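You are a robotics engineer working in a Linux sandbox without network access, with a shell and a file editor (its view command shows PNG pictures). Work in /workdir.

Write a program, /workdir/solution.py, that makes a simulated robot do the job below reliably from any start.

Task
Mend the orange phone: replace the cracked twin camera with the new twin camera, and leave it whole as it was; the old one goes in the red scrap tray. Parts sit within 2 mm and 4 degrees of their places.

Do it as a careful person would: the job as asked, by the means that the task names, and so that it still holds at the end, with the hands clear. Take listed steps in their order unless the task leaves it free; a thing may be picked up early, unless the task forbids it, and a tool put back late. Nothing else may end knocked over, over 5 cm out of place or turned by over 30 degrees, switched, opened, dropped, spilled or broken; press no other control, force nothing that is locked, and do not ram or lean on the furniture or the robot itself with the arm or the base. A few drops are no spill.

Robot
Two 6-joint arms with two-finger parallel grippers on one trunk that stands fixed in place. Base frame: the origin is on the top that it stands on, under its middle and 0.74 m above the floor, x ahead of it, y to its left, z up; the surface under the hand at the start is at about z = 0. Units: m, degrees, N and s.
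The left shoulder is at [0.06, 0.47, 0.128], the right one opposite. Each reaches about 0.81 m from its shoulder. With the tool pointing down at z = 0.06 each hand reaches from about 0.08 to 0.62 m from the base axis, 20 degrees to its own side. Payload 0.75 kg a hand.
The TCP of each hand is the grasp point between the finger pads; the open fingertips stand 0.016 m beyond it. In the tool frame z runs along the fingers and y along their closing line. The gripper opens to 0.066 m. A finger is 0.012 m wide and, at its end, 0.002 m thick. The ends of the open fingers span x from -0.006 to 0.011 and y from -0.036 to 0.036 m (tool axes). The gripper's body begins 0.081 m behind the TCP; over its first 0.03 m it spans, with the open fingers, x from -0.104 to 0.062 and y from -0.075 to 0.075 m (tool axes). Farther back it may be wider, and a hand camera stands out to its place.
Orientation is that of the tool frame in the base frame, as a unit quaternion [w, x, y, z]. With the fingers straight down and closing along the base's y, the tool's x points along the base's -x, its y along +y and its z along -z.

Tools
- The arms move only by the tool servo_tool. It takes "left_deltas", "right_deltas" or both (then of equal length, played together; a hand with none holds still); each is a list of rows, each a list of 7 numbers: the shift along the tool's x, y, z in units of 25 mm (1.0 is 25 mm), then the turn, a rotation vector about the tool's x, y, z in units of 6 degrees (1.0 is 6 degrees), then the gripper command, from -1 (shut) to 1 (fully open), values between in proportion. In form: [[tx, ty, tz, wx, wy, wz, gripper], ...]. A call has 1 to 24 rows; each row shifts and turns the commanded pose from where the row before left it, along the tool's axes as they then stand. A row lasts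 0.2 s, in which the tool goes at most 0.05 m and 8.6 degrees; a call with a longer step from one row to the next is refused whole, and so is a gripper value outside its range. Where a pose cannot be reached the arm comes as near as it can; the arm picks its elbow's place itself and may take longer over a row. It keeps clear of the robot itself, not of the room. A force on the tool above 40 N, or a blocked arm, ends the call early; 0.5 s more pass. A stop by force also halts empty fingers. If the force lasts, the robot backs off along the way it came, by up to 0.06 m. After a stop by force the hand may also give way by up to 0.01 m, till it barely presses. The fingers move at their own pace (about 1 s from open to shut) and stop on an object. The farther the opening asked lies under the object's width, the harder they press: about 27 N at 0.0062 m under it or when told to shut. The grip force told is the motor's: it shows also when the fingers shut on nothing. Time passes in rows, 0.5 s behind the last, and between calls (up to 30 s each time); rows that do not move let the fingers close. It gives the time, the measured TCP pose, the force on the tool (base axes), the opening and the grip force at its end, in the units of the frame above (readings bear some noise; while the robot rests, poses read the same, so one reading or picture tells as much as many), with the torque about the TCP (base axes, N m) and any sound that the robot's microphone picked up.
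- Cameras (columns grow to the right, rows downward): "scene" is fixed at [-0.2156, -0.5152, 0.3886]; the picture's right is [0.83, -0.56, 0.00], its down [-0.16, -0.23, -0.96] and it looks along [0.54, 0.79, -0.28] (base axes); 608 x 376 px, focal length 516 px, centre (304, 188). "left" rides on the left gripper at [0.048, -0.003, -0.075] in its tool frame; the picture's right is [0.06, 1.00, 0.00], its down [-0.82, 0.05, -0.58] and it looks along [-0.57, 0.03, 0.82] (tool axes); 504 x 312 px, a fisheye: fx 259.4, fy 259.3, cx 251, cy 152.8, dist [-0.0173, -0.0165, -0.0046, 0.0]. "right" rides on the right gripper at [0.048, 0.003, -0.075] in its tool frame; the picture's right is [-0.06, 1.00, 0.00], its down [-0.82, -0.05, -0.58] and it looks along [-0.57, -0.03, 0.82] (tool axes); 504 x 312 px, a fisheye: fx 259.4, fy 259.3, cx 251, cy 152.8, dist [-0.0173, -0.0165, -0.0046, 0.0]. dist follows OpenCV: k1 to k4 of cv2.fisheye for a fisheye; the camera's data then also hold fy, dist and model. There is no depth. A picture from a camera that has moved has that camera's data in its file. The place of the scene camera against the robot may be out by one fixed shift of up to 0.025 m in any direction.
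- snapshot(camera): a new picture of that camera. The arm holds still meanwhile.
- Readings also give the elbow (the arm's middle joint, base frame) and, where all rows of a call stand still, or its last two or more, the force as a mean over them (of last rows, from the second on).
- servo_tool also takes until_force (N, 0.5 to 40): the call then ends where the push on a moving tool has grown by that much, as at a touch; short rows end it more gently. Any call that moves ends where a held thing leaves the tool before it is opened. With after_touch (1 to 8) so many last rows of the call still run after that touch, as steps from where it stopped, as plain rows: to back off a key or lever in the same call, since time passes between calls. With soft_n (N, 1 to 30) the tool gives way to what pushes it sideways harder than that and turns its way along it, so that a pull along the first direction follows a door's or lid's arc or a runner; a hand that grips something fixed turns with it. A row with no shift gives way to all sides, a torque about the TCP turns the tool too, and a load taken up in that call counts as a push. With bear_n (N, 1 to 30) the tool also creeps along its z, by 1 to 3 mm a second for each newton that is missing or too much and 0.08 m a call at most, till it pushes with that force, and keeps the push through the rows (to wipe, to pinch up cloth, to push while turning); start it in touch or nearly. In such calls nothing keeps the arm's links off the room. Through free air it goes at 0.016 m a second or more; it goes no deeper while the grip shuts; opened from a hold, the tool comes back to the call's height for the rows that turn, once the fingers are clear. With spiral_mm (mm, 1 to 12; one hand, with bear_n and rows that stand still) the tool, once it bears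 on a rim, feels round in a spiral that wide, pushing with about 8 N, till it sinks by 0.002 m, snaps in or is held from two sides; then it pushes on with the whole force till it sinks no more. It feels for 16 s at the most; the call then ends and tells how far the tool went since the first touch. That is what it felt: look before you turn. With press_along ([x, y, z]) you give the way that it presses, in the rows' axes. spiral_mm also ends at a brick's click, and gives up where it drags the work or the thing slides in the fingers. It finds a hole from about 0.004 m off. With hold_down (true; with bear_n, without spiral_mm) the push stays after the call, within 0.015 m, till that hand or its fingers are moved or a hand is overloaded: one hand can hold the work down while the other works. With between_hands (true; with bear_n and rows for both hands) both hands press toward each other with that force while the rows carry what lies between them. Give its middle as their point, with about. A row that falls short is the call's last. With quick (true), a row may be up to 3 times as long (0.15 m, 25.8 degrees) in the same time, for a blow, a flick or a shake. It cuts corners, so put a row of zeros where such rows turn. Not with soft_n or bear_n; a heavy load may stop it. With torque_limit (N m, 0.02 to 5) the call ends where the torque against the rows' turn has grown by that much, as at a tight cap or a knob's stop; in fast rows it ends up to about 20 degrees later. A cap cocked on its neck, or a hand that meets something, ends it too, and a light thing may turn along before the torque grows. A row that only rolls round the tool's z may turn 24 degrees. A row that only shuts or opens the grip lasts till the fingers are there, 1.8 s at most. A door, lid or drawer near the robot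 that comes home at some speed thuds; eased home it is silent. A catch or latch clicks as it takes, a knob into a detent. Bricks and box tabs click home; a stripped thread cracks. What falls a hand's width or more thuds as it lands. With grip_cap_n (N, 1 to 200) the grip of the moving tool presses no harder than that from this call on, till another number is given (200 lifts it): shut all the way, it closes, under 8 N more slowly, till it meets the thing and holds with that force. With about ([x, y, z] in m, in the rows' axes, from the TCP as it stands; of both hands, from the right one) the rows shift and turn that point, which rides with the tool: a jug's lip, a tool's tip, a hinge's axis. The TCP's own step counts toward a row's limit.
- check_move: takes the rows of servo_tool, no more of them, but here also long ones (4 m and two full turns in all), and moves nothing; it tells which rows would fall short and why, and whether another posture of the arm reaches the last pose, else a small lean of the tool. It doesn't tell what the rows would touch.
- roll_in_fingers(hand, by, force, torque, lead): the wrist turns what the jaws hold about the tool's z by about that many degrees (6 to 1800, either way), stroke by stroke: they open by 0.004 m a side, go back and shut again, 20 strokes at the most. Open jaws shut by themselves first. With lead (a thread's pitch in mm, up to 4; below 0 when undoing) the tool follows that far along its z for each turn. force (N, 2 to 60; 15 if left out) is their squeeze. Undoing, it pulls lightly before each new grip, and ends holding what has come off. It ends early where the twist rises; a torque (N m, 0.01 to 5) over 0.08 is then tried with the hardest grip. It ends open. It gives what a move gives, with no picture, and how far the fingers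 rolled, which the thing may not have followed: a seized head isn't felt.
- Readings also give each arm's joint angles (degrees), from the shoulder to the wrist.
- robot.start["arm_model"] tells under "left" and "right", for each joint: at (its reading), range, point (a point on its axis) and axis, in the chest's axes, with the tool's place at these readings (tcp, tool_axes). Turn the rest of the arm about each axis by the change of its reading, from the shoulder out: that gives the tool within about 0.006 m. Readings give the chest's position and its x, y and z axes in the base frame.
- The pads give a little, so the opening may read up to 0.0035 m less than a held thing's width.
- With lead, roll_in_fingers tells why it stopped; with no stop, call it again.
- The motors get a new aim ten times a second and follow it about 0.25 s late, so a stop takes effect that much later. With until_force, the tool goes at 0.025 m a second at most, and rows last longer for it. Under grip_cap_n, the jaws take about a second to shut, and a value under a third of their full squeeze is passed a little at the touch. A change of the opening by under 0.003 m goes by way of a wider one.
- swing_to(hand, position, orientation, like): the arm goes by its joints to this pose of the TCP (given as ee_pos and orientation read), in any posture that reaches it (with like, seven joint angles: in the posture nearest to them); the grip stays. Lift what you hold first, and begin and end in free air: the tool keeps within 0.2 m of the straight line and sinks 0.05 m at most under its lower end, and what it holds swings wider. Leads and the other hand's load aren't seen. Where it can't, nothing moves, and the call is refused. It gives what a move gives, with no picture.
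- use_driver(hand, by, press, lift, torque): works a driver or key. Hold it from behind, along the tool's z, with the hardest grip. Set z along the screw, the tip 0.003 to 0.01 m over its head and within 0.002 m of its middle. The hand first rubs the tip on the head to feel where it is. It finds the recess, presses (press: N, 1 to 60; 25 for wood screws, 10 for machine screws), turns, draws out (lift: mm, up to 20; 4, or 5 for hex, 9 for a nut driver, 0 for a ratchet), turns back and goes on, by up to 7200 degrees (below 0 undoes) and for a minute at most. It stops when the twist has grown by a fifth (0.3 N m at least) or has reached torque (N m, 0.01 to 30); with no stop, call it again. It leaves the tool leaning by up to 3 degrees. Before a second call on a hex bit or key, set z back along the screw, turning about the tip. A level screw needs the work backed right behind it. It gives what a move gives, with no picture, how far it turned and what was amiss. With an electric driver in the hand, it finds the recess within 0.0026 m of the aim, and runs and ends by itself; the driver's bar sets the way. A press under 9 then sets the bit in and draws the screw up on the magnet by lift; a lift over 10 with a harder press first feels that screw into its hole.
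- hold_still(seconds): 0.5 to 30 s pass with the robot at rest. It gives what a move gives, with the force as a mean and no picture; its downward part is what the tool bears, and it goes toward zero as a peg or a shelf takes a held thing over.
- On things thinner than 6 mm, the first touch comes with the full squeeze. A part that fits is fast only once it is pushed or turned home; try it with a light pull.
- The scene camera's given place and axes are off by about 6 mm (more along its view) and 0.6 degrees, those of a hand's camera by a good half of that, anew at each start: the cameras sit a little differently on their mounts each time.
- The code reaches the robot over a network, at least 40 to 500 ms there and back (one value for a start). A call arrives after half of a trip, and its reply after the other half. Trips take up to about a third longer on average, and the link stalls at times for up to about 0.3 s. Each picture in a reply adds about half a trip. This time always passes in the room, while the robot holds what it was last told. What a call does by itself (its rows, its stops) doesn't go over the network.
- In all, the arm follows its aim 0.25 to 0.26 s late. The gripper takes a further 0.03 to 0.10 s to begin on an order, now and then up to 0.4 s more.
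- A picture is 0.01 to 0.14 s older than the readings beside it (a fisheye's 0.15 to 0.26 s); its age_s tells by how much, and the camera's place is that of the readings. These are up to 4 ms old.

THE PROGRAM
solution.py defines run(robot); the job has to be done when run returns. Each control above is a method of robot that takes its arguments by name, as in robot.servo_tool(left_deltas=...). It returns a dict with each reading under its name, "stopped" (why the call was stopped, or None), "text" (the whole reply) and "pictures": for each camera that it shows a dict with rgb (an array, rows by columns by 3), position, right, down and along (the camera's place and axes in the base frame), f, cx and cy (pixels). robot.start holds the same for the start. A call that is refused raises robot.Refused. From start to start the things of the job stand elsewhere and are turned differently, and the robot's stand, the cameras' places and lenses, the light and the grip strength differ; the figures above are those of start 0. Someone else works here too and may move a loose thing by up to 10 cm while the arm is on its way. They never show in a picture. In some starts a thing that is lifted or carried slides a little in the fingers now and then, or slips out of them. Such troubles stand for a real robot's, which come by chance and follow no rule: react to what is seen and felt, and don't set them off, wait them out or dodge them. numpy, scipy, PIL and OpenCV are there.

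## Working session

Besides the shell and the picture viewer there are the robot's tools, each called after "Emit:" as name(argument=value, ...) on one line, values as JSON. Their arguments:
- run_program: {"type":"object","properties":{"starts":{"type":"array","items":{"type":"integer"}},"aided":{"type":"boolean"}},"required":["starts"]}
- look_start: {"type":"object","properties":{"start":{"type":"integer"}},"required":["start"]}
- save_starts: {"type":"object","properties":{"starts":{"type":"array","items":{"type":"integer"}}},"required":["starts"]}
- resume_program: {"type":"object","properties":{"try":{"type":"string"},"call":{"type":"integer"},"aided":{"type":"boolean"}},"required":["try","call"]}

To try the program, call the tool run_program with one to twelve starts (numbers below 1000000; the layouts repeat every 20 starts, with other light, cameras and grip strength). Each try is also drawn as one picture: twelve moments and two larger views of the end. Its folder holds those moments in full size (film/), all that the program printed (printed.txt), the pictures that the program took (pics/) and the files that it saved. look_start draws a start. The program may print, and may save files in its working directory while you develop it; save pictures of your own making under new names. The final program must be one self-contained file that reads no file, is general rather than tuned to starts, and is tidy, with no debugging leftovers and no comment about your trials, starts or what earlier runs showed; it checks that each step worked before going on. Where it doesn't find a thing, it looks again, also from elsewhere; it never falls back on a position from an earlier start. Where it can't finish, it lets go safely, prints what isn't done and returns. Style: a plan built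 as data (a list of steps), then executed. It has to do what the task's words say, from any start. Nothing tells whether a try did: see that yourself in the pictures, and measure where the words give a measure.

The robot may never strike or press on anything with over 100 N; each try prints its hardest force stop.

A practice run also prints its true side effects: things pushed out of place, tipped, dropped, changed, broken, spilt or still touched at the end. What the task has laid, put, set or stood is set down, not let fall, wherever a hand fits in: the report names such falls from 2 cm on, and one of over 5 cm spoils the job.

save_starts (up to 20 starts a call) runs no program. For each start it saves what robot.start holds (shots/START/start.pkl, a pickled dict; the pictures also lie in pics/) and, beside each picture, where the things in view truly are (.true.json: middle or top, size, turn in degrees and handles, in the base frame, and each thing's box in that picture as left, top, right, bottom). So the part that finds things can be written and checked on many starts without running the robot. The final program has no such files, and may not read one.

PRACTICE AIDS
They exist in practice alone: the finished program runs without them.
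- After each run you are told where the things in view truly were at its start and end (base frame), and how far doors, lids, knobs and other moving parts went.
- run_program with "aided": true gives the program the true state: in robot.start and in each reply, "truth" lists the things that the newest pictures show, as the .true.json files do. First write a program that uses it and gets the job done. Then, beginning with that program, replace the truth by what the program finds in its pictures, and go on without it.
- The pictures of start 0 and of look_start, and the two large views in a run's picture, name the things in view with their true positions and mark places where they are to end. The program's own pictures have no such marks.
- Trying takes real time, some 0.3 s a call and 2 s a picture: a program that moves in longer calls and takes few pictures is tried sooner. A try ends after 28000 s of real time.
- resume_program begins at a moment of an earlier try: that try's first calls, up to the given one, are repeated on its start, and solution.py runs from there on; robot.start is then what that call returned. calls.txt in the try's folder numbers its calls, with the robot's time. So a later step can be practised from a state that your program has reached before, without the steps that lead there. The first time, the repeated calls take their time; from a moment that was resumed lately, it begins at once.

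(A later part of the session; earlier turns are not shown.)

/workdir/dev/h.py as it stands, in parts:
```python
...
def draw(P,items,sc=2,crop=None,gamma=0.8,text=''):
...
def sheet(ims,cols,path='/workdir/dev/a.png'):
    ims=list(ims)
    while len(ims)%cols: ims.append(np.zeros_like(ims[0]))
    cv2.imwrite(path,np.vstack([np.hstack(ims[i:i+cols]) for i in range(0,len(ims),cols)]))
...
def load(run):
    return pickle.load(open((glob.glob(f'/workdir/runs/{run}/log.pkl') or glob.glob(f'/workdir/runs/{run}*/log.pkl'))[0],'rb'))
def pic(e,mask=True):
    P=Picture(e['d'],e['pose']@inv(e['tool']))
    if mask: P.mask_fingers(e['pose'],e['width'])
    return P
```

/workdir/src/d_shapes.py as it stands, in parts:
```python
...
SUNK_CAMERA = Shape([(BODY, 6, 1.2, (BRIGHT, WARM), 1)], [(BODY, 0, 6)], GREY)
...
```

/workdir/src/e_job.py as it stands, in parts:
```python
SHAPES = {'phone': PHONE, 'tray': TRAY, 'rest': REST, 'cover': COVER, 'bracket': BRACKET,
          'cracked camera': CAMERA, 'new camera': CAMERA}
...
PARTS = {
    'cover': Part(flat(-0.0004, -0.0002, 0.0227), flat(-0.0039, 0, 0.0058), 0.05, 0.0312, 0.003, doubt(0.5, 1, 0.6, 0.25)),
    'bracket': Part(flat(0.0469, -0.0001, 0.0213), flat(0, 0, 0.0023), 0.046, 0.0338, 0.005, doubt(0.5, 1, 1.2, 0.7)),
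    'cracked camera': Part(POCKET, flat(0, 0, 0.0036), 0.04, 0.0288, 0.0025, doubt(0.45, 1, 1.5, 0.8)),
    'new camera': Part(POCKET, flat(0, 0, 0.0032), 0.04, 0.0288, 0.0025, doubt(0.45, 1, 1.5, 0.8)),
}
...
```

View /workdir/runs/011_start0/film.png

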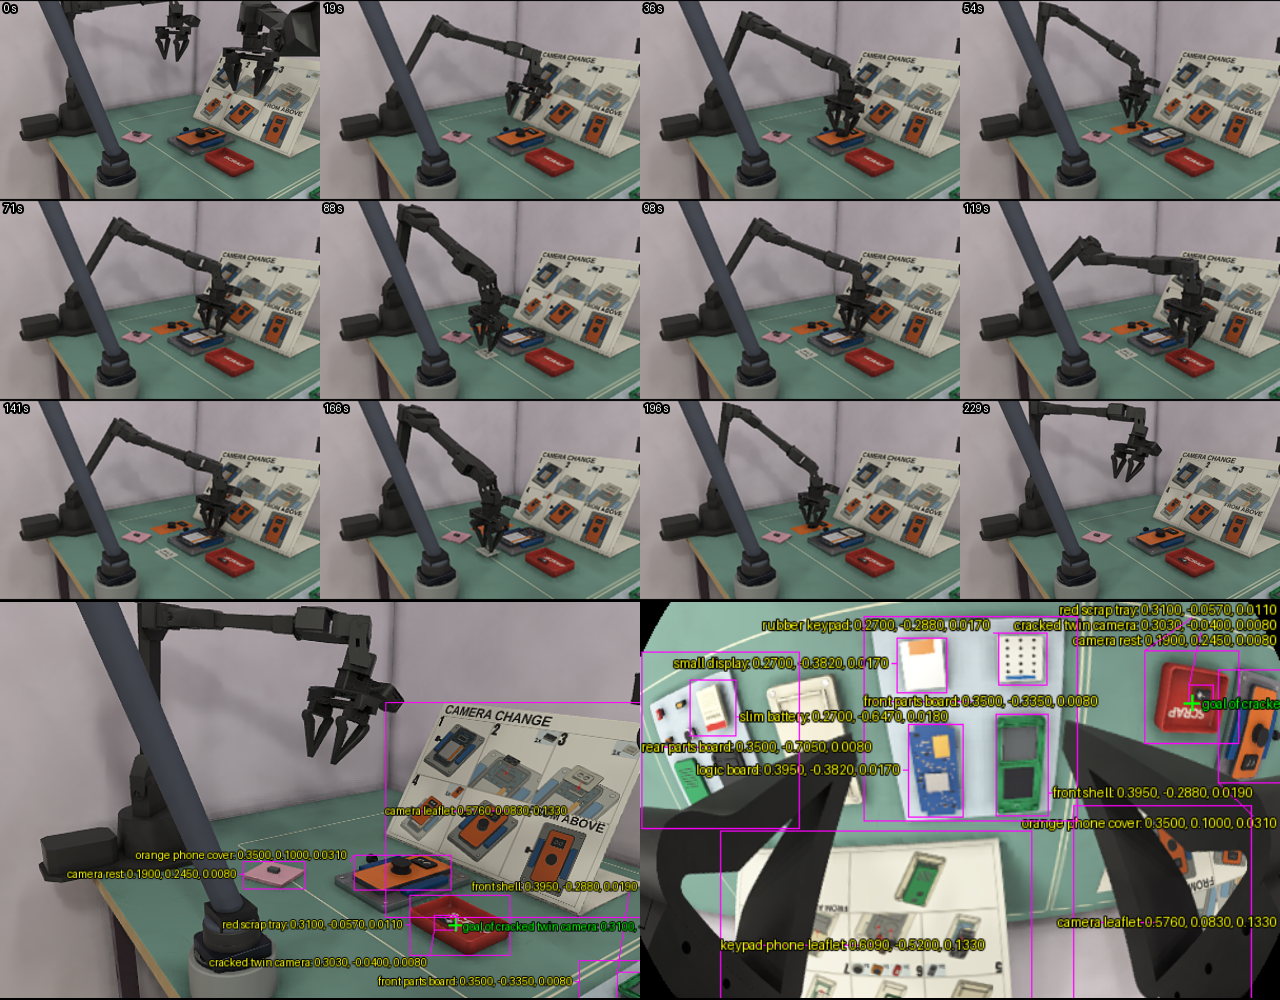

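Emit:
run_program(starts=[1,2,3,4,5,6,7,8,9,10,11,12], aided=true)

```text
start 1: the program ran to its end; ended at 349 s after 323 calls; force stops 0; side effects: none; picture: runs/012_start1/film.png
truly, at the start (base frame, m): new twin camera middle [0.18, 0.142, 0.019], turned -86.0 degrees; orange phone cover middle [0.35, 0.1, 0.031], turned -90.0 degrees; scrap top [0.31, -0.055, 0.004], turned -90.0 degrees; red scrap tray middle [0.31, -0.055, 0.011], turned -90.0 degrees; camera rest middle [0.18, 0.142, 0.008], turned -86.0 degrees; camera leaflet middle [0.554, 0.094, 0.133], turned -93.0 degrees; rubber keypad middle [0.27, -0.288, 0.017], turned -90.0 degrees; front shell middle [0.395, -0.288, 0.019], turned -90.0 degrees; front parts board middle [0.35, -0.335, 0.008], turned -90.0 degrees; small display middle [0.27, -0.382, 0.017], turned -90.0 degrees; logic board middle [0.395, -0.382, 0.017], turned -90.0 degrees
truly, at the end (base frame, m): new twin camera middle [0.18, 0.142, 0.019], turned -86.0 degrees; camera bracket middle [0.208, 0.041, 0.003], turned -90.0 degrees; orange phone cover middle [0.346, 0.256, 0.009], turned -90.0 degrees; cracked twin camera middle [0.302, -0.04, 0.008], turned -90.0 degrees; scrap top [0.31, -0.055, 0.004], turned -90.0 degrees; camera leaflet middle [0.554, 0.094, 0.133], turned -93.0 degrees; red scrap tray middle [0.31, -0.055, 0.011], turned -90.0 degrees; camera rest middle [0.18, 0.142, 0.008], turned -86.0 degrees; small display middle [0.27, -0.382, 0.017], turned -90.0 degrees; rubber keypad middle [0.27, -0.288, 0.017], turned -90.0 degrees; front parts board middle [0.35, -0.335, 0.008], turned -90.0 degrees; logic board middle [0.395, -0.382, 0.017], turned -90.0 degrees; front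 shell middle [0.395, -0.288, 0.019], turned -90.0 degrees; slim battery middle [0.27, -0.647, 0.018], turned -90.0 degrees; keypad phone leaflet middle [0.609, -0.52, 0.133], turned -90.0 degrees; rear parts board middle [0.35, -0.705, 0.008], turned -90.0 degrees
[23] put the cracked camera in the scrap tray: the cracked camera is not where it was
[30] put the cracked camera in the scrap tray: the fingers read 0.0 mm on the cracked camera
[35] put the cracked camera in the scrap tray: the fingers read 0.0 mm on the cracked camera
[40] put the cracked camera in the scrap tray: the fingers read 0.1 mm on the cracked camera
[45] put the cracked camera in the scrap tray: the fingers read 0.1 mm on the cracked camera
[45] NOT DONE: put the cracked camera in the scrap tray; put the new camera in; put the bracket back; put the cover back; clear the hand away
pics 45 calls 277 time 349.1

start 2: the program ran to its end; ended at 247 s after 217 calls; force stops 0; side effects: none; picture: runs/012_start2/film.png
truly, at the start (base frame, m): new twin camera middle [0.374, 0.226, 0.019], turned -118.0 degrees; orange phone cover middle [0.35, 0.1, 0.031], turned -90.0 degrees; cracked twin camera middle [0.397, 0.1, 0.022], turned -90.0 degrees; scrap top [0.31, -0.055, 0.004], turned -90.0 degrees; red scrap tray middle [0.31, -0.055, 0.011], turned -90.0 degrees; camera leaflet middle [0.596, 0.084, 0.133], turned -97.0 degrees; front shell middle [0.395, -0.288, 0.019], turned -90.0 degrees; rubber keypad middle [0.27, -0.288, 0.017], turned -90.0 degrees; camera rest middle [0.374, 0.226, 0.008], turned -118.0 degrees; front parts board middle [0.35, -0.335, 0.008], turned -90.0 degrees; logic board middle [0.395, -0.382, 0.017], turned -90.0 degrees; small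 display middle [0.27, -0.382, 0.017], turned -90.0 degrees
truly, at the end (base frame, m): new twin camera middle [0.374, 0.226, 0.019], turned -118.0 degrees; camera bracket middle [0.207, 0.1, 0.003], turned -90.0 degrees; orange phone cover middle [0.219, 0.225, 0.009], turned -90.0 degrees; cracked twin camera middle [0.302, -0.04, 0.008], turned -90.0 degrees; scrap top [0.31, -0.055, 0.004], turned -90.0 degrees; camera rest middle [0.374, 0.226, 0.008], turned -118.0 degrees; red scrap tray middle [0.31, -0.055, 0.011], turned -90.0 degrees; camera leaflet middle [0.596, 0.084, 0.133], turned -97.0 degrees; small display middle [0.27, -0.382, 0.017], turned -90.0 degrees; rubber keypad middle [0.27, -0.288, 0.017], turned -90.0 degrees; front parts board middle [0.35, -0.335, 0.008], turned -90.0 degrees; logic board middle [0.395, -0.382, 0.017], turned -90.0 degrees; front shell middle [0.395, -0.288, 0.019], turned -90.0 degrees; slim battery middle [0.27, -0.647, 0.018], turned -90.0 degrees; keypad phone leaflet middle [0.609, -0.52, 0.133], turned -90.0 degrees; rear parts board middle [0.35, -0.705, 0.008], turned -90.0 degrees
[23] put the cracked camera in the scrap tray: the cracked camera is not where it was
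[29] put the cracked camera in the scrap tray: the fingers read 0.1 mm on the cracked camera
[33] put the cracked camera in the scrap tray: the fingers read 0.0 mm on the cracked camera
[37] put the cracked camera in the scrap tray: the fingers read 0.3 mm on the cracked camera
[41] put the cracked camera in the scrap tray: the fingers read 0.0 mm on the cracked camera
[41] NOT DONE: put the cracked camera in the scrap tray; put the new camera in; put the bracket back; put the cover back; clear the hand away
pics 41 calls 175 time 247.2

start 3: the program ran to its end; ended at 450 s after 307 calls; force stops 0; side effects: none; picture: runs/012_start3/film.png
truly, at the start (base frame, m): new twin camera middle [0.167, 0.175, 0.019], turned -54.0 degrees; orange phone cover middle [0.35, 0.1, 0.031], turned -90.0 degrees; cracked twin camera middle [0.397, 0.1, 0.022], turned -90.0 degrees; scrap top [0.31, -0.055, 0.004], turned -90.0 degrees; red scrap tray middle [0.31, -0.055, 0.011], turned -90.0 degrees; camera rest middle [0.167, 0.175, 0.008], turned -54.0 degrees; camera leaflet middle [0.61, 0.093, 0.133], turned -92.0 degrees; front shell middle [0.395, -0.288, 0.019], turned -90.0 degrees; rubber keypad middle [0.27, -0.288, 0.017], turned -90.0 degrees; front parts board middle [0.35, -0.335, 0.008], turned -90.0 degrees; logic board middle [0.395, -0.382, 0.017], turned -90.0 degrees; small display middle [0.27, -0.382, 0.017], turned -90.0 degrees
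truly, at the end (base frame, m): new twin camera middle [0.167, 0.175, 0.019], turned -54.0 degrees; camera bracket middle [0.206, 0.075, 0.003], turned -90.0 degrees; orange phone cover middle [0.347, 0.256, 0.009], turned -90.0 degrees; cracked twin camera middle [0.304, -0.038, 0.008], turned -90.0 degrees; scrap top [0.31, -0.055, 0.004], turned -90.0 degrees; red scrap tray middle [0.31, -0.055, 0.011], turned -90.0 degrees; small display middle [0.27, -0.382, 0.017], turned -90.0 degrees; rubber keypad middle [0.27, -0.288, 0.017], turned -90.0 degrees; camera rest middle [0.167, 0.175, 0.008], turned -54.0 degrees; front parts board middle [0.35, -0.335, 0.008], turned -90.0 degrees; logic board middle [0.395, -0.382, 0.017], turned -90.0 degrees; front shell middle [0.395, -0.288, 0.019], turned -90.0 degrees; camera leaflet middle [0.61, 0.093, 0.133], turned -92.0 degrees; slim battery middle [0.27, -0.647, 0.018], turned -90.0 degrees; keypad phone leaflet middle [0.609, -0.52, 0.133], turned -90.0 degrees; rear parts board middle [0.35, -0.705, 0.008], turned -90.0 degrees
[23] put the cracked camera in the scrap tray: the cracked camera is not where it was
[26] put the cracked camera in the scrap tray: the cracked camera is not where it was
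[29] put the cracked camera in the scrap tray: the cracked camera is not where it was
[36] put the cracked camera in the scrap tray: the fingers read 0.0 mm on the cracked camera
[42] put the cracked camera in the scrap tray: the cracked camera is not where it was
[42] NOT DONE: put the cracked camera in the scrap tray; put the new camera in; put the bracket back; put the cover back; clear the hand away
pics 42 calls 261 time 449.5

start 4: the program ran to its end; ended at 294 s after 265 calls; force stops 0; side effects: none; picture: runs/012_start4/film.png
truly, at the start (base frame, m): new twin camera middle [0.398, 0.281, 0.019], turned -72.0 degrees; orange phone cover middle [0.35, 0.1, 0.031], turned -90.0 degrees; cracked twin camera middle [0.397, 0.1, 0.022], turned -90.0 degrees; scrap top [0.31, -0.055, 0.004], turned -90.0 degrees; red scrap tray middle [0.31, -0.055, 0.011], turned -90.0 degrees; camera leaflet middle [0.597, 0.087, 0.133], turned -84.0 degrees; front shell middle [0.395, -0.288, 0.019], turned -90.0 degrees; camera rest middle [0.398, 0.281, 0.008], turned -72.0 degrees; rubber keypad middle [0.27, -0.288, 0.017], turned -90.0 degrees; front parts board middle [0.35, -0.335, 0.008], turned -90.0 degrees; logic board middle [0.395, -0.382, 0.017], turned -90.0 degrees; small display middle [0.27, -0.382, 0.017], turned -90.0 degrees
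truly, at the end (base frame, m): new twin camera middle [0.398, 0.281, 0.019], turned -72.0 degrees; camera bracket middle [0.206, 0.104, 0.003], turned -90.0 degrees; orange phone cover middle [0.237, 0.232, 0.009], turned -90.0 degrees; cracked twin camera middle [0.301, -0.04, 0.008], turned -90.0 degrees; scrap top [0.31, -0.057, 0.004], turned -90.0 degrees; red scrap tray middle [0.31, -0.057, 0.011], turned -90.0 degrees; camera rest middle [0.398, 0.281, 0.008], turned -72.0 degrees; camera leaflet middle [0.597, 0.087, 0.133], turned -84.0 degrees; small display middle [0.27, -0.382, 0.017], turned -90.0 degrees; rubber keypad middle [0.27, -0.288, 0.017], turned -90.0 degrees; front parts board middle [0.35, -0.335, 0.008], turned -90.0 degrees; logic board middle [0.395, -0.382, 0.017], turned -90.0 degrees; front shell middle [0.395, -0.288, 0.019], turned -90.0 degrees; slim battery middle [0.27, -0.647, 0.018], turned -90.0 degrees; keypad phone leaflet middle [0.609, -0.52, 0.133], turned -90.0 degrees; rear parts board middle [0.35, -0.705, 0.008], turned -90.0 degrees
[23] put the cracked camera in the scrap tray: the cracked camera is not where it was
[31] put the cracked camera in the scrap tray: the fingers read 0.2 mm on the cracked camera
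[36] put the cracked camera in the scrap tray: the fingers read 0.0 mm on the cracked camera
[40] put the cracked camera in the scrap tray: the fingers read 0.2 mm on the cracked camera
[44] put the cracked camera in the scrap tray: the fingers read 0.0 mm on the cracked camera
[44] NOT DONE: put the cracked camera in the scrap tray; put the new camera in; put the bracket back; put the cover back; clear the hand away
pics 44 calls 220 time 294.2

start 5: the program ran to its end; ended at 377 s after 233 calls; force stops 0; side effects: none; picture: runs/012_start5/film.png
truly, at the start (base frame, m): new twin camera middle [0.369, 0.282, 0.019], turned -71.0 degrees; orange phone cover middle [0.35, 0.1, 0.031], turned -90.0 degrees; cracked twin camera middle [0.397, 0.1, 0.022], turned -90.0 degrees; scrap top [0.31, -0.055, 0.004], turned -90.0 degrees; red scrap tray middle [0.31, -0.055, 0.011], turned -90.0 degrees; camera rest middle [0.369, 0.282, 0.008], turned -71.0 degrees; camera leaflet middle [0.572, 0.196, 0.133], turned -83.0 degrees; front shell middle [0.395, -0.288, 0.019], turned -90.0 degrees; rubber keypad middle [0.27, -0.288, 0.017], turned -90.0 degrees; front parts board middle [0.35, -0.335, 0.008], turned -90.0 degrees; logic board middle [0.395, -0.382, 0.017], turned -90.0 degrees; small display middle [0.27, -0.382, 0.017], turned -90.0 degrees
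truly, at the end (base frame, m): new twin camera middle [0.369, 0.282, 0.019], turned -71.0 degrees; camera bracket middle [0.205, 0.101, 0.003], turned -91.0 degrees; orange phone cover middle [0.23, 0.23, 0.009], turned -90.0 degrees; cracked twin camera middle [0.224, -0.038, 0.004], turned -90.0 degrees; scrap top [0.31, -0.055, 0.004], turned -90.0 degrees; red scrap tray middle [0.31, -0.055, 0.011], turned -90.0 degrees; small display middle [0.27, -0.382, 0.017], turned -90.0 degrees; rubber keypad middle [0.27, -0.288, 0.017], turned -90.0 degrees; front parts board middle [0.35, -0.335, 0.008], turned -90.0 degrees; logic board middle [0.395, -0.382, 0.017], turned -90.0 degrees; front shell middle [0.395, -0.288, 0.019], turned -90.0 degrees; camera rest middle [0.369, 0.282, 0.008], turned -71.0 degrees; slim battery middle [0.27, -0.647, 0.018], turned -90.0 degrees; camera leaflet middle [0.572, 0.196, 0.133], turned -83.0 degrees; keypad phone leaflet middle [0.609, -0.52, 0.133], turned -90.0 degrees; rear parts board middle [0.35, -0.705, 0.008], turned -90.0 degrees
[25] put the cracked camera in the scrap tray: cannot find the tray
[33] put the cracked camera in the scrap tray: cannot find the tray
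[42] put the cracked camera in the scrap tray: cannot find the tray
[50] put the cracked camera in the scrap tray: cannot find the tray
[59] put the cracked camera in the scrap tray: cannot find the tray
[59] NOT DONE: put the cracked camera in the scrap tray; put the new camera in; put the bracket back; put the cover back; clear the hand away
pics 59 calls 173 time 376.6

start 6: the program ran to its end; ended at 239 s after 151 calls; force stops 0; side effects: none; picture: runs/012_start6/film.png
truly, at the start (base frame, m): new twin camera middle [0.401, 0.312, 0.019], turned -77.0 degrees; orange phone cover middle [0.35, 0.2, 0.031], turned -90.0 degrees; cracked twin camera middle [0.397, 0.2, 0.022], turned -90.0 degrees; scrap top [0.31, 0.045, 0.004], turned -90.0 degrees; slim battery middle [0.27, -0.547, 0.018], turned -90.0 degrees; keypad phone leaflet middle [0.609, -0.42, 0.133], turned -90.0 degrees; rear parts board middle [0.35, -0.605, 0.008], turned -90.0 degrees; logic board middle [0.395, -0.282, 0.017], turned -90.0 degrees; small display middle [0.27, -0.282, 0.017], turned -90.0 degrees; front parts board middle [0.35, -0.235, 0.008], turned -90.0 degrees; front shell middle [0.395, -0.188, 0.019], turned -90.0 degrees; camera rest middle [0.401, 0.312, 0.008], turned -77.0 degrees; rubber keypad middle [0.27, -0.188, 0.017], turned -90.0 degrees; camera leaflet middle [0.588, 0.191, 0.133], turned -90.0 degrees; red scrap tray middle [0.31, 0.045, 0.011], turned -90.0 degrees
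truly, at the end (base frame, m): new twin camera middle [0.401, 0.312, 0.019], turned -77.0 degrees; camera bracket middle [0.288, 0.322, 0.003], turned -90.0 degrees; orange phone cover middle [0.152, 0.198, 0.009], turned -91.0 degrees; cracked twin camera middle [0.31, 0.044, 0.008], turned -90.0 degrees; scrap top [0.31, 0.042, 0.004], turned -90.0 degrees; camera rest middle [0.401, 0.312, 0.008], turned -77.0 degrees; red scrap tray middle [0.31, 0.042, 0.011], turned -90.0 degrees; camera leaflet middle [0.588, 0.191, 0.133], turned -90.0 degrees; small display middle [0.27, -0.282, 0.017], turned -90.0 degrees; rubber keypad middle [0.27, -0.188, 0.017], turned -90.0 degrees; logic board middle [0.395, -0.282, 0.017], turned -90.0 degrees; front parts board middle [0.35, -0.235, 0.008], turned -90.0 degrees; slim battery middle [0.27, -0.547, 0.018], turned -90.0 degrees; front shell middle [0.395, -0.188, 0.019], turned -90.0 degrees; rear parts board middle [0.35, -0.605, 0.008], turned -90.0 degrees; keypad phone leaflet middle [0.609, -0.42, 0.133], turned -90.0 degrees
[23] put the cracked camera in the scrap tray: the cracked camera is not where it was
[28] put the cracked camera in the scrap tray: the cracked camera does not show where it was seen
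[34] put the cracked camera in the scrap tray: the fingers read 0.2 mm on the cracked camera
[38] put the cracked camera in the scrap tray: the fingers read 0.1 mm on the cracked camera
[42] put the cracked camera in the scrap tray: the fingers read 0.0 mm on the cracked camera
[42] NOT DONE: put the cracked camera in the scrap tray; put the new camera in; put the bracket back; put the cover back; clear the hand away
pics 42 calls 108 time 238.7

start 7: the program ran to its end; ended at 33 s after 21 calls; force stops 0; side effects: none; picture: runs/012_start7/film.png
truly, at the start (base frame, m): new twin camera middle [0.192, 0.28, 0.019], turned -109.0 degrees; camera bracket middle [0.297, 0.1, 0.024], turned -90.0 degrees; orange phone cover middle [0.25, 0.1, 0.031], turned -90.0 degrees; cracked twin camera middle [0.297, 0.1, 0.022], turned -90.0 degrees; scrap top [0.21, -0.055, 0.004], turned -90.0 degrees; red scrap tray middle [0.21, -0.055, 0.011], turned -90.0 degrees; camera leaflet middle [0.508, 0.179, 0.133], turned -92.0 degrees; front shell middle [0.295, -0.288, 0.019], turned -90.0 degrees; camera rest middle [0.192, 0.28, 0.008], turned -109.0 degrees; rubber keypad middle [0.17, -0.288, 0.017], turned -90.0 degrees; front parts board middle [0.25, -0.335, 0.008], turned -90.0 degrees; logic board middle [0.295, -0.382, 0.017], turned -90.0 degrees
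truly, at the end (base frame, m): new twin camera middle [0.192, 0.28, 0.019], turned -109.0 degrees; camera bracket middle [0.297, 0.1, 0.024], turned -90.0 degrees; orange phone cover middle [0.25, 0.1, 0.031], turned -90.0 degrees; cracked twin camera middle [0.297, 0.1, 0.022], turned -90.0 degrees; scrap top [0.21, -0.055, 0.004], turned -90.0 degrees; camera rest middle [0.192, 0.28, 0.008], turned -109.0 degrees; red scrap tray middle [0.21, -0.055, 0.011], turned -90.0 degrees; camera leaflet middle [0.508, 0.179, 0.133], turned -92.0 degrees; logic board middle [0.295, -0.382, 0.017], turned -90.0 degrees; front parts board middle [0.25, -0.335, 0.008], turned -90.0 degrees; front shell middle [0.295, -0.288, 0.019], turned -90.0 degrees; small display middle [0.17, -0.382, 0.017], turned -90.0 degrees; rubber keypad middle [0.17, -0.288, 0.017], turned -90.0 degrees; keypad phone leaflet middle [0.509, -0.52, 0.133], turned -90.0 degrees; slim battery middle [0.17, -0.647, 0.018], turned -90.0 degrees; rear parts board middle [0.25, -0.705, 0.008], turned -90.0 degrees
[5] take the cover off: no bare spot for the cover
[5] take the cover off: no bare spot for the cover
[5] take the cover off: no bare spot for the cover
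[5] take the cover off: no bare spot for the cover
[5] take the cover off: no bare spot for the cover
[5] NOT DONE: take the cover off; take the bracket off; put the cracked camera in the scrap tray; put the new camera in; put the bracket back; put the cover back; clear the hand away
pics 5 calls 15 time 33.0

start 8: the program ran to its end; ended at 235 s after 185 calls; force stops 0; side effects: none; picture: runs/012_start8/film.png
truly, at the start (base frame, m): new twin camera middle [0.28, 0.216, 0.019], turned -115.0 degrees; orange phone cover middle [0.35, 0.1, 0.031], turned -90.0 degrees; cracked twin camera middle [0.397, 0.1, 0.022], turned -90.0 degrees; scrap top [0.31, -0.055, 0.004], turned -90.0 degrees; red scrap tray middle [0.31, -0.055, 0.011], turned -90.0 degrees; camera rest middle [0.28, 0.216, 0.008], turned -115.0 degrees; camera leaflet middle [0.596, 0.125, 0.133], turned -86.0 degrees; rubber keypad middle [0.27, -0.288, 0.017], turned -90.0 degrees; front shell middle [0.395, -0.288, 0.019], turned -90.0 degrees; front parts board middle [0.35, -0.335, 0.008], turned -90.0 degrees; small display middle [0.27, -0.382, 0.017], turned -90.0 degrees; logic board middle [0.395, -0.382, 0.017], turned -90.0 degrees
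truly, at the end (base frame, m): new twin camera middle [0.28, 0.216, 0.019], turned -115.0 degrees; camera bracket middle [0.357, 0.288, 0.003], turned -90.0 degrees; orange phone cover middle [0.154, 0.093, 0.009], turned -90.0 degrees; cracked twin camera middle [0.302, -0.041, 0.008], turned -90.0 degrees; scrap top [0.31, -0.057, 0.004], turned -90.0 degrees; red scrap tray middle [0.31, -0.057, 0.011], turned -90.0 degrees; camera rest middle [0.28, 0.216, 0.008], turned -115.0 degrees; small display middle [0.27, -0.382, 0.017], turned -90.0 degrees; rubber keypad middle [0.27, -0.288, 0.017], turned -90.0 degrees; front parts board middle [0.35, -0.335, 0.008], turned -90.0 degrees; logic board middle [0.395, -0.382, 0.017], turned -90.0 degrees; camera leaflet middle [0.596, 0.125, 0.133], turned -86.0 degrees; front shell middle [0.395, -0.288, 0.019], turned -90.0 degrees; slim battery middle [0.27, -0.647, 0.018], turned -90.0 degrees; keypad phone leaflet middle [0.609, -0.52, 0.133], turned -90.0 degrees; rear parts board middle [0.35, -0.705, 0.008], turned -90.0 degrees
[23] put the cracked camera in the scrap tray: the cracked camera is not where it was
[28] put the cracked camera in the scrap tray: the fingers read 0.2 mm on the cracked camera
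[31] put the cracked camera in the scrap tray: the fingers read 0.1 mm on the cracked camera
[34] put the cracked camera in the scrap tray: the fingers read 0.1 mm on the cracked camera
[39] put the cracked camera in the scrap tray: the fingers read 0.2 mm on the cracked camera
[39] NOT DONE: put the cracked camera in the scrap tray; put the new camera in; put the bracket back; put the cover back; clear the hand away
pics 39 calls 145 time 235.2

start 9: the program ran to its end; ended at 666 s after 471 calls; force stops 0; side effects: none; picture: runs/012_start9/film.png
truly, at the start (base frame, m): new twin camera middle [0.175, 0.178, 0.019], turned -81.0 degrees; orange phone cover middle [0.35, 0.1, 0.031], turned -90.0 degrees; cracked twin camera middle [0.397, 0.1, 0.022], turned -90.0 degrees; scrap top [0.31, -0.055, 0.004], turned -90.0 degrees; red scrap tray middle [0.31, -0.055, 0.011], turned -90.0 degrees; front shell middle [0.395, -0.288, 0.019], turned -90.0 degrees; rubber keypad middle [0.27, -0.288, 0.017], turned -90.0 degrees; camera leaflet middle [0.574, 0.197, 0.133], turned -89.0 degrees; camera rest middle [0.175, 0.178, 0.008], turned -81.0 degrees; front parts board middle [0.35, -0.335, 0.008], turned -90.0 degrees; logic board middle [0.395, -0.382, 0.017], turned -90.0 degrees; small display middle [0.27, -0.382, 0.017], turned -90.0 degrees
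truly, at the end (base frame, m): new twin camera middle [0.397, 0.1, 0.022], turned -90.0 degrees; camera bracket middle [0.397, 0.1, 0.024], turned -91.0 degrees; orange phone cover middle [0.35, 0.1, 0.031], turned -90.0 degrees; cracked twin camera middle [0.302, -0.037, 0.008], turned -90.0 degrees; scrap top [0.31, -0.055, 0.004], turned -90.0 degrees; camera rest middle [0.175, 0.178, 0.008], turned -81.0 degrees; small display middle [0.27, -0.382, 0.017], turned -90.0 degrees; rubber keypad middle [0.27, -0.288, 0.017], turned -90.0 degrees; front parts board middle [0.35, -0.335, 0.008], turned -90.0 degrees; logic board middle [0.395, -0.382, 0.017], turned -90.0 degrees; front shell middle [0.395, -0.288, 0.019], turned -90.0 degrees; camera leaflet middle [0.574, 0.197, 0.133], turned -89.0 degrees; red scrap tray middle [0.31, -0.055, 0.011], turned -90.0 degrees; slim battery middle [0.27, -0.647, 0.018], turned -90.0 degrees; keypad phone leaflet middle [0.609, -0.52, 0.133], turned -90.0 degrees; rear parts board middle [0.35, -0.705, 0.008], turned -90.0 degrees
[49] put the bracket back: the bracket lies 0.7 mm beside and 1.2 mm above its seat
[59] put the bracket back: the phone does not show where it was seen
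pics 84 calls 386 time 665.4

start 10: the program ran to its end; ended at 60 s after 44 calls; force stops 0; side effects: none; picture: runs/012_start10/film.png
truly, at the start (base frame, m): new twin camera middle [0.097, 0.201, 0.019], turned -121.0 degrees; orange phone cover middle [0.25, 0.15, 0.031], turned -90.0 degrees; cracked twin camera middle [0.297, 0.15, 0.022], turned -90.0 degrees; scrap top [0.21, -0.005, 0.004], turned -90.0 degrees; keypad phone leaflet middle [0.509, -0.47, 0.133], turned -90.0 degrees; logic board middle [0.295, -0.332, 0.017], turned -90.0 degrees; front parts board middle [0.25, -0.285, 0.008], turned -90.0 degrees; rear parts board middle [0.25, -0.655, 0.008], turned -90.0 degrees; front shell middle [0.295, -0.238, 0.019], turned -90.0 degrees; slim battery middle [0.17, -0.597, 0.018], turned -90.0 degrees; small display middle [0.17, -0.332, 0.017], turned -90.0 degrees; rubber keypad middle [0.17, -0.238, 0.017], turned -90.0 degrees; camera leaflet middle [0.482, 0.162, 0.133], turned -78.0 degrees; camera rest middle [0.097, 0.201, 0.008], turned -121.0 degrees
truly, at the end (base frame, m): new twin camera middle [0.097, 0.201, 0.019], turned -121.0 degrees; camera bracket middle [0.297, 0.15, 0.024], turned -90.0 degrees; orange phone cover middle [0.258, 0.298, 0.009], turned -90.0 degrees; cracked twin camera middle [0.297, 0.15, 0.022], turned -90.0 degrees; scrap top [0.21, -0.005, 0.004], turned -90.0 degrees; camera rest middle [0.097, 0.201, 0.008], turned -121.0 degrees; logic board middle [0.295, -0.332, 0.017], turned -90.0 degrees; small display middle [0.17, -0.332, 0.017], turned -90.0 degrees; camera leaflet middle [0.482, 0.162, 0.133], turned -78.0 degrees; front parts board middle [0.25,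 -0.285, 0.008], turned -90.0 degrees; front shell middle [0.295, -0.238, 0.019], turned -90.0 degrees; rubber keypad middle [0.17, -0.238, 0.017], turned -90.0 degrees; red scrap tray middle [0.21, -0.005, 0.011], turned -90.0 degrees; keypad phone leaflet middle [0.509, -0.47, 0.133], turned -90.0 degrees; slim battery middle [0.17, -0.597, 0.018], turned -90.0 degrees; rear parts board middle [0.25, -0.655, 0.008], turned -90.0 degrees
[11] take the bracket off: no bare spot for the bracket
[11] take the bracket off: no bare spot for the bracket
[11] take the bracket off: no bare spot for the bracket
[11] take the bracket off: no bare spot for the bracket
[11] take the bracket off: no bare spot for the bracket
[11] NOT DONE: take the bracket off; put the cracked camera in the scrap tray; put the new camera in; put the bracket back; put the cover back; clear the hand away
pics 11 calls 32 time 60.1

start 11: the program ran to its end; ended at 242 s after 166 calls; force stops 0; side effects: none; picture: runs/012_start11/film.png
truly, at the start (base frame, m): new twin camera middle [0.17, 0.119, 0.019], turned -64.0 degrees; orange phone cover middle [0.35, 0.1, 0.031], turned -90.0 degrees; cracked twin camera middle [0.397, 0.1, 0.022], turned -90.0 degrees; scrap top [0.31, -0.055, 0.004], turned -90.0 degrees; red scrap tray middle [0.31, -0.055, 0.011], turned -90.0 degrees; camera rest middle [0.17, 0.119, 0.008], turned -64.0 degrees; front shell middle [0.395, -0.288, 0.019], turned -90.0 degrees; rubber keypad middle [0.27, -0.288, 0.017], turned -90.0 degrees; camera leaflet middle [0.594, 0.208, 0.133], turned -82.0 degrees; front parts board middle [0.35, -0.335, 0.008], turned -90.0 degrees; logic board middle [0.395, -0.382, 0.017], turned -90.0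 degrees; small display middle [0.27, -0.382, 0.017], turned -90.0 degrees
truly, at the end (base frame, m): new twin camera middle [0.397, 0.1, 0.022], turned -90.0 degrees; camera bracket middle [0.397, 0.1, 0.024], turned -90.0 degrees; orange phone cover middle [0.35, 0.1, 0.031], turned -90.0 degrees; cracked twin camera middle [0.301, -0.038, 0.008], turned -90.0 degrees; scrap top [0.31, -0.055, 0.004], turned -90.0 degrees; small display middle [0.27, -0.382, 0.017], turned -90.0 degrees; camera rest middle [0.17, 0.119, 0.008], turned -64.0 degrees; rubber keypad middle [0.27, -0.288, 0.017], turned -90.0 degrees; front parts board middle [0.35, -0.335, 0.008], turned -90.0 degrees; logic board middle [0.395, -0.382, 0.017], turned -90.0 degrees; front shell middle [0.395, -0.288, 0.019], turned -90.0 degrees; red scrap tray middle [0.31, -0.055, 0.011], turned -90.0 degrees; camera leaflet middle [0.594, 0.208, 0.133], turned -82.0 degrees; slim battery middle [0.27, -0.647, 0.018], turned -90.0 degrees; keypad phone leaflet middle [0.609, -0.52, 0.133], turned -90.0 degrees; rear parts board middle [0.35, -0.705, 0.008], turned -90.0 degrees
pics 51 calls 114 time 242.3

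start 12: the program ran to its end; ended at 180 s after 146 calls; force stops 0; side effects: none; picture: runs/012_start12/film.png
truly, at the start (base frame, m): new twin camera middle [0.288, 0.256, 0.019], turned -92.0 degrees; camera bracket middle [0.347, 0.1, 0.024], turned -90.0 degrees; orange phone cover middle [0.3, 0.1, 0.031], turned -90.0 degrees; cracked twin camera middle [0.347, 0.1, 0.022], turned -90.0 degrees; scrap top [0.26, -0.055, 0.004], turned -90.0 degrees; camera leaflet middle [0.496, 0.037, 0.133], turned -88.0 degrees; red scrap tray middle [0.26, -0.055, 0.011], turned -90.0 degrees; camera rest middle [0.288, 0.256, 0.008], turned -92.0 degrees; front shell middle [0.345, -0.288, 0.019], turned -90.0 degrees; rubber keypad middle [0.22, -0.288, 0.017], turned -90.0 degrees; front parts board middle [0.3, -0.335, 0.008], turned -90.0 degrees; logic board middle [0.345, -0.382, 0.017], turned -90.0 degrees; small display middle [0.22, -0.382, 0.017], turned -90.0 degrees
truly, at the end (base frame, m): new twin camera middle [0.288, 0.256, 0.019], turned -92.0 degrees; camera bracket middle [0.159, 0.102, 0.003], turned -90.0 degrees; orange phone cover middle [0.154, 0.219, 0.009], turned -91.0 degrees; cracked twin camera middle [0.253, -0.042, 0.008], turned -90.0 degrees; scrap top [0.26, -0.057, 0.004], turned -90.0 degrees; red scrap tray middle [0.26, -0.057, 0.011], turned -90.0 degrees; camera rest middle [0.288, 0.256, 0.008], turned -92.0 degrees; camera leaflet middle [0.496, 0.037, 0.133], turned -88.0 degrees; small display middle [0.22, -0.382, 0.017], turned -90.0 degrees; rubber keypad middle [0.22, -0.288, 0.017], turned -90.0 degrees; front parts board middle [0.3, -0.335, 0.008], turned -90.0 degrees; logic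 board middle [0.345, -0.382, 0.017], turned -90.0 degrees; front shell middle [0.345, -0.288, 0.019], turned -90.0 degrees; slim battery middle [0.22, -0.647, 0.018], turned -90.0 degrees; keypad phone leaflet middle [0.559, -0.52, 0.133], turned -90.0 degrees; rear parts board middle [0.3, -0.705, 0.008], turned -90.0 degrees
[23] put the cracked camera in the scrap tray: the cracked camera is not where it was
[25] put the cracked camera in the scrap tray: the cracked camera is not where it was
[28] put the cracked camera in the scrap tray: the cracked camera is not where it was
[33] put the cracked camera in the scrap tray: the fingers read 0.0 mm on the cracked camera
[36] put the cracked camera in the scrap tray: the fingers read 0.1 mm on the cracked camera
[36] NOT DONE: put the cracked camera in the scrap tray; put the new camera in; put the bracket back; put the cover back; clear the hand away
pics 36 calls 109 time 179.7
```

```bash
cd /workdir; cat > dev/v.py <<'E'
# python3 dev/v.py cols scale [x0,y0,x1,y1] RUN:idx ...   pictures with the logged fits
from h import *
cols,sc=int(sys.argv[1]),float(sys.argv[2]); crop=None; ims=[]; C={}
for a in sys.argv[3:]:
    if ':' not in a: crop=list(map(int,a.split(','))); continue
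    run,idx=a.split(':'); run=run.replace('/','_start'); L=C.setdefault(run,None) or load(run); C[run]=L
    for i in map(int,idx.split(',')):
        P=pic(L['pics'][i]); items=[]
        for f in {f['name']:f for f in L['fits'] if f['pic']==i}.values():
            items.append((SUNK_CAMERA if f['sunk'] else SHAPES[f['name']],f['place'],[(SHAPES[p],f['places'][p]) for p in PARTS if p in f['places'] and f['name']=='phone']))
        ims.append(draw(P,items,sc,crop,text='%s:%d'%(run.split('start')[-1],i)))
sheet(ims,cols)
E
for s in 1 2 3 4 6 8 12; do grep -A6 "^22 " runs/012_start$s/trace.txt | grep "fit"; done; grep -A14 "^21 " runs/012_start5/trace.txt | cut -c1-150; python3 dev/v.py 4 1.6 110,10,410,200 012/1:22 012/2:22 012/3:22 012/4:22 012/6:22 012/8:22 012/5:21,22
```

```text
    fit cracked camera 0.69/61 [-0.26 -0.33  1.38 -1.01 -0.82  0.4 ] 
    fit cracked camera 0.58/51 [-0.69 -0.39  1.51 -0.45 -0.6   0.16] 
    fit cracked camera 0.53/47 [ 0.03  0.07  0.17 -0.04 -0.04  0.28] 
    fit cracked camera 0.60/53 [-0.3  -0.11 -0.19 -1.14 -0.25  0.29] 
    fit cracked camera 0.69/61 [-0.62 -0.28  0.13 -0.18 -0.95  0.32] 
    fit cracked camera 0.73/64 [-1.18 -0.21  1.2   0.27  0.92  0.06] 
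    fit cracked camera 0.62/55 [-0.3  -1.84  1.54  0.38 -0.6   0.16] 
    fit cracked camera 0.34/30 [-1.18 -1.45 11.48 -0.51 -3.58  5.45] 
    fit cracked camera 0.68/60 [-0.41 -1.97  1.79 -0.32 -1.82 -1.01] 
    fit cracked camera 0.66/58 [-0.   -2.1   1.72 -0.04 -0.62 -0.28] 
21 scrap.approach t=124 tips [299.08 -45.25  40.65] w 28.9 Fz -3.4
    truth cracked twin camera [304, -37, 41] -90.0 0
    fit cracked camera 1.00/57 [-0.07  0.01 -0.02 -0.    0.05 -0.  ] 
    fit tray 0.00/52 [-1.17 -0.64 -1.36 -0.39  0.17  0.42] 
    search tray None
22 scrap.approach.seek t=127 tips [238.97  14.71  38.64] w 28.9 Fz -2.1
    truth cracked twin camera [243, 23, 40] -90.0 1
    fit cracked camera 1.00/57 [-0.01  0.01 -0.02 -0.02  0.04  0.03] 
    fit tray 0.00/0 [ 0.  0.  0.  0.  0. -0.] 
    search tray None
23 scrap.approach.seek t=130 tips [298.54  33.86  42.75] w 28.9 Fz -1.6
    truth cracked twin camera [302, 43, 43] -90.0 1
    fit cracked camera 0.95/54 [ 0.03  0.01 -0.01 -0.    0.02  0.01] 
    fit tray 0.00/17 [-0.18 -0.62  0.26 -0.02  0.1   0.62] 
    search tray None
```

View /workdir/dev/a.png

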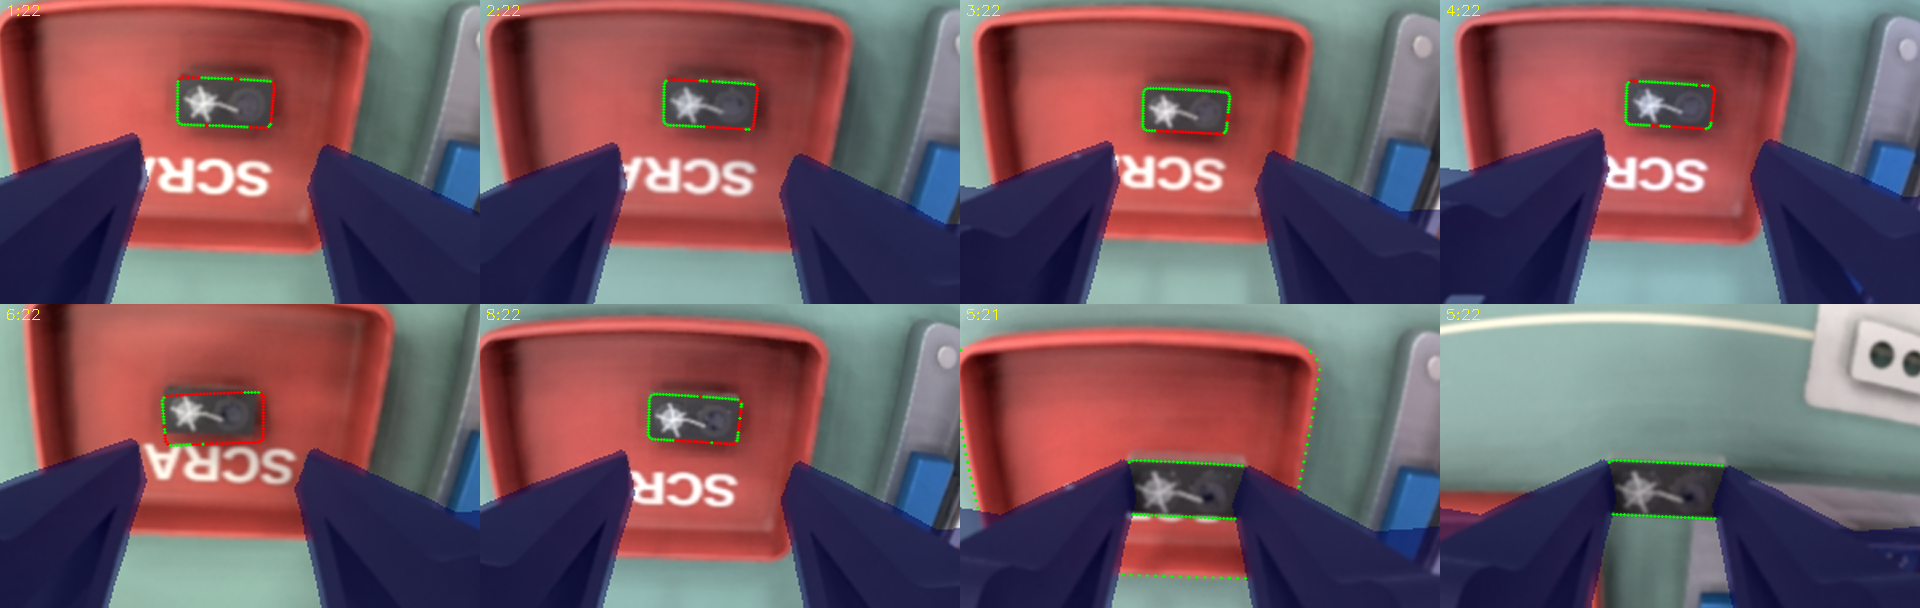

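```bash
cd /workdir; grep -h '!!' runs/012_start*/trace.txt | sed 's/.*{/{/' | cut -c1-150 | sort | uniq -c; for s in 1 2 3 4 5 6 8 9 10 11 12; do echo $s $(grep settle runs/012_start$s/trace.txt | awk '{printf "%s%s ",$3,($2=="True"?"":"!")}') $(tail -1 runs/012_start$s/trace.txt); done; sed -n '/^38 /,/^60 /p' runs/012_start9/trace.txt | grep -v "fit phone 0.9\|fit phone 1.0" | cut -c1-150
```

```text
     22 {'heard': 'pop'} heard: pop
      5 {'heard': 'snap'} heard: snap
1 1 10 0 1 2 5 3 1 0 9 12 30! 1 1 30! 30! 1 7 30! 30! zero errors [ 0. 0.31 -0.61 2.7 1.65 5.78]
2 0 2 0 2 1 14 1 1 3 2 4 4 0 5 30! 0 5 30! zero errors [ 0. 0.1 0.18 -1.9 -0.14 -6.11]
3 3 10 0 3 0 7 3 24 0 10 1 9 30! 30! 30! 30! zero errors [ 0. -0.14 -0.04 0.48 -0.74 0.48]
4 0 2 0 2 0 20 0 4 30! 0 0 30! 30! 0 12 5 0 10 2 zero errors [ 0. 0.13 -0.2 -1.51 0.58 1.4 ]
5 0 2 0 4 0 4 2 1 0 0 17 0 1 2 6 19 zero errors [ 0. -0.02 -0.21 3.23 -1.05 -0.05]
6 0 0 0 9 0 2 0 2 5 0 8 3 0 2 5 zero errors [ 0. -0.16 0.41 -1.44 -1.06 -2.3 ]
8 0 1 0 1 0 3 0 2 0 0 0 3 0 4 30! 30! zero errors [ 0. 0.27 -0.48 1.03 0.45 -0.78]
9 0 2 0 3 0 7 2 1 2 0 1 3 30! 30! 30! 30! 0 {'heard':! 2 2 0 2 30! 30! 30! 30! 0 0 2 zero errors [ 0. -0.18 0.02 1.51 -0.23 -0.35]
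10 0 4 zero errors [ 0. 0.09 0.3 -2.5 0.45 3.56]
11 0 13 0 2 0 1 2 4 3 1 3 0 0 0 2 4 zero errors [ 0. 0.14 -0.48 -0.43 -0.24 0.36]
12 0 0 0 0 1 4 5 0 8 1 15 6 0 2 zero errors [ 0. 0.32 -0.19 -5.08 -1.04 4.64]
38 seat.approach t=201 tips [394.56  93.91  39.23] w 34.1 Fz -2.3
    truth camera bracket [396, 99, 39] -90.0 7
    fit bracket 0.97/111 [-0.35  0.05 -1.64  0.13  5.88 -0.04] home [-0.77 -1.2  14.95 -0.    6.39 -0.29]
39 seat.approach t=204 tips [395.38  94.22  38.99] w 34.1 Fz -1.7
    truth camera bracket [397, 99, 39] -90.0 1
    fit bracket 0.83/95 [ 0.19 -0.    1.71 -0.01 -6.21  0.08] home [ 0.19 -1.1  16.54 -0.02 -6.32  0.03]
40 seat.approach t=206 tips [394.96  94.05  38.7 ] w 34.1 Fz -1.1
    truth camera bracket [397, 99, 38] -90.0 7
    fit bracket 0.97/111 [-0.39 -0.   -1.61 -0.11  6.31 -0.07] home [-0.54 -0.96 14.64 -0.26  6.1  -0.16]
41 seat.approach t=208 tips [396.35  94.5   40.01] w 34.1 Fz -1.3
    truth camera bracket [398, 99, 40] -90.0 1
    fit bracket 0.91/104 [ 0.17  0.01  0.97  0.22 -3.82  0.12] home [ 1.27 -0.66 16.3   0.1  -3.58  0.22]
42 seat.measure t=210 tips [395.35  94.97  32.31] w 34.1 Fz -1.4
    truth camera bracket [397, 100, 32] -90.0 5
    fit bracket 0.97/111 [-0.23 -0.02 -0.93 -0.45  4.   -0.15] home [-0.07 -0.11  8.3  -0.44  4.   -0.06]
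  settle False 30
43 seat.measure t=251 tips [395.24  95.41  31.68] w 34.1 Fz -2.2
    truth camera bracket [397, 100, 31] -90.0 3
    fit bracket 0.97/111 [ 0.01  0.01 -0.03  0.06  0.04  0.  ] home [-0.12  0.05  7.51 -0.22  2.93 -0.04]
  settle False 30
44 seat.measure t=291 tips [395.9   95.16  32.11] w 34.1 Fz -1.7
    truth camera bracket [398, 100, 32] -90.0 3
    fit bracket 0.97/111 [-0.02 -0.02  0.01 -0.03  0.17 -0.01] home [ 0.51 -0.11  7.86 -0.91  3.04  0.  ]
  settle False 30
45 seat.measure t=331 tips [395.83  95.16  31.49] w 34.1 Fz -2.1
    truth camera bracket [398, 100, 31] -90.0 3
    fit bracket 0.97/111 [ 0.02  0.01 -0.03  0.18 -0.05  0.04] home [ 0.33 -0.02  7.44 -0.64  2.76  0.09]
  settle False 30
46 seat.measure t=371 tips [395.    94.91  31.15] w 34.1 Fz 1.2
    truth camera bracket [397, 100, 31] -90.0 3
    fit bracket 0.97/111 [-0.02  0.01  0.1  -0.   -0.04 -0.02] home [-0.36 -0.17  7.   -0.46  2.4   0.07]
47 seat.measure t=374 tips [394.93  95.72  24.95] w 34.1 Fz 7.8
    truth camera bracket [396, 100, 25] -90.0 3
    fit bracket 0.97/111 [ 0.09  0.01 -0.12  0.01  0.    0.03] home [-0.38  0.47  0.66 -0.1   2.72  0.16]
48 seat.measure t=379 tips [394.31  96.21  38.24] w 45.9 Fz -8.7
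    truth camera bracket [397, 100, 25] -90.0 0
    fit bracket 1.00/122 [ 0.21  0.4   1.03  0.2  -0.24  0.39] home [ 0.21  0.4   1.03  0.2  -0.24  0.39]
## put the bracket back: the bracket lies 0.7 mm beside and 1.2 mm above its seat
49 seat.pick.approach t=384 tips [395.17  94.83  52.03] w 45.7 Fz -2.0
    fit bracket 1.00/130 [ 0.13  0.4   1.17  0.28 -0.23  0.48] home [ 0.13  0.4   1.17  0.28 -0.23  0.48]
  settle True 0
50 seat.pick.measure t=387 tips [395.16  95.06  33.02] w 45.7 Fz 6.1
    fit bracket 1.00/122 [ 0.19  0.39  0.96  0.21 -0.37  0.43] home [ 0.19  0.39  0.96  0.21 -0.37  0.43]
  !! seat.pick.settle.settle.tap {'heard': 'snap'} heard: snap
  settle True 2
51 seat.pick.measure t=392 tips [394.96  95.03  24.81] w 45.7 Fz 0.4
    truth camera bracket [397, 100, 24] -90.0 0
    fit bracket 0.99/118 [ 0.11  0.02 -0.25  0.23 -0.36  0.47] home [ 0.11  0.02 -0.25  0.23 -0.36  0.47]
  settle True 2
52 seat.pick.measure t=395 tips [394.21  95.23  23.9 ] w 45.7 Fz -3.4
    fit bracket 0.98/116 [ 0.11  0.02 -0.22  0.22 -0.43  0.38] home [ 0.11  0.02 -0.22  0.22 -0.43  0.38]
  !! seat.pick.grip.rest {'heard': 'pop'} heard: pop
53 seat.pick t=399 tips [394.24  94.15  30.54] w 33.9 Fz -4.9
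    truth camera bracket [397, 99, 30] -90.0 1
    fit bracket 1.00/112 [-0.43  0.34  0.31 -0.1   0.27  0.01] home [-0.05 -1.04  6.31 -0.57 -0.39  0.27]
54 seat.approach t=402 tips [393.52  95.36  38.33] w 33.9 Fz -8.9
    truth camera bracket [396, 100, 38] -90.0 0
    fit bracket 0.77/86 [ 0.16  0.06  2.11  0.39 -8.23  0.08] home [-0.63  0.27 16.2   0.28 -8.38  0.32]
55 seat.approach t=404 tips [393.74  94.25  36.49] w 33.9 Fz -1.9
    truth camera bracket [397, 99, 36] -90.0 9
    fit bracket 1.00/112 [-0.5  -0.13 -1.97 -0.55  7.97 -0.09] home [-0.89 -0.75 12.26 -0.48  8.17 -0.13]
56 seat.approach t=406 tips [394.18  95.07  38.28] w 33.9 Fz -0.4
    truth camera bracket [397, 100, 38] -90.0 1
    fit bracket 0.77/86 [ 0.22  0.12  2.04  0.34 -8.08  0.04] home [ 0.11 -0.12 16.26  0.36 -7.91 -0.04]
57 seat.approach t=409 tips [395.19  95.71  38.54] w 33.9 Fz -2.1
    truth camera bracket [398, 100, 38] -90.0 9
    fit bracket 0.99/111 [-0.45 -0.07 -2.22  0.15  7.75  0.03] home [ 0.28  0.37 14.55  0.21  7.59 -0.08]
58 seat.approach t=411 tips [393.98  95.51  39.23] w 33.9 Fz -1.0
    truth camera bracket [397, 101, 39] -90.0 1
    fit bracket 0.81/91 [ 0.2   0.04  2.   -0.41 -7.38 -0.06] home [-0.02  0.19 16.76 -0.58 -7.43  0.03]
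## put the bracket back: the phone does not show where it was seen
59 seat.pick.approach t=429 tips [204.78  83.23  51.74] w 46.0 Fz -1.8
    truth camera bracket [207, 83, 3] -91.0 0
    fit bracket 0.99/144 [-0.49 -3.2  -2.56 -0.63  0.15 -0.38] 
  settle True 0
60 seat.pick.measure t=433 tips [204.48  79.68  10.7 ] w 46.0 Fz 4.9
```

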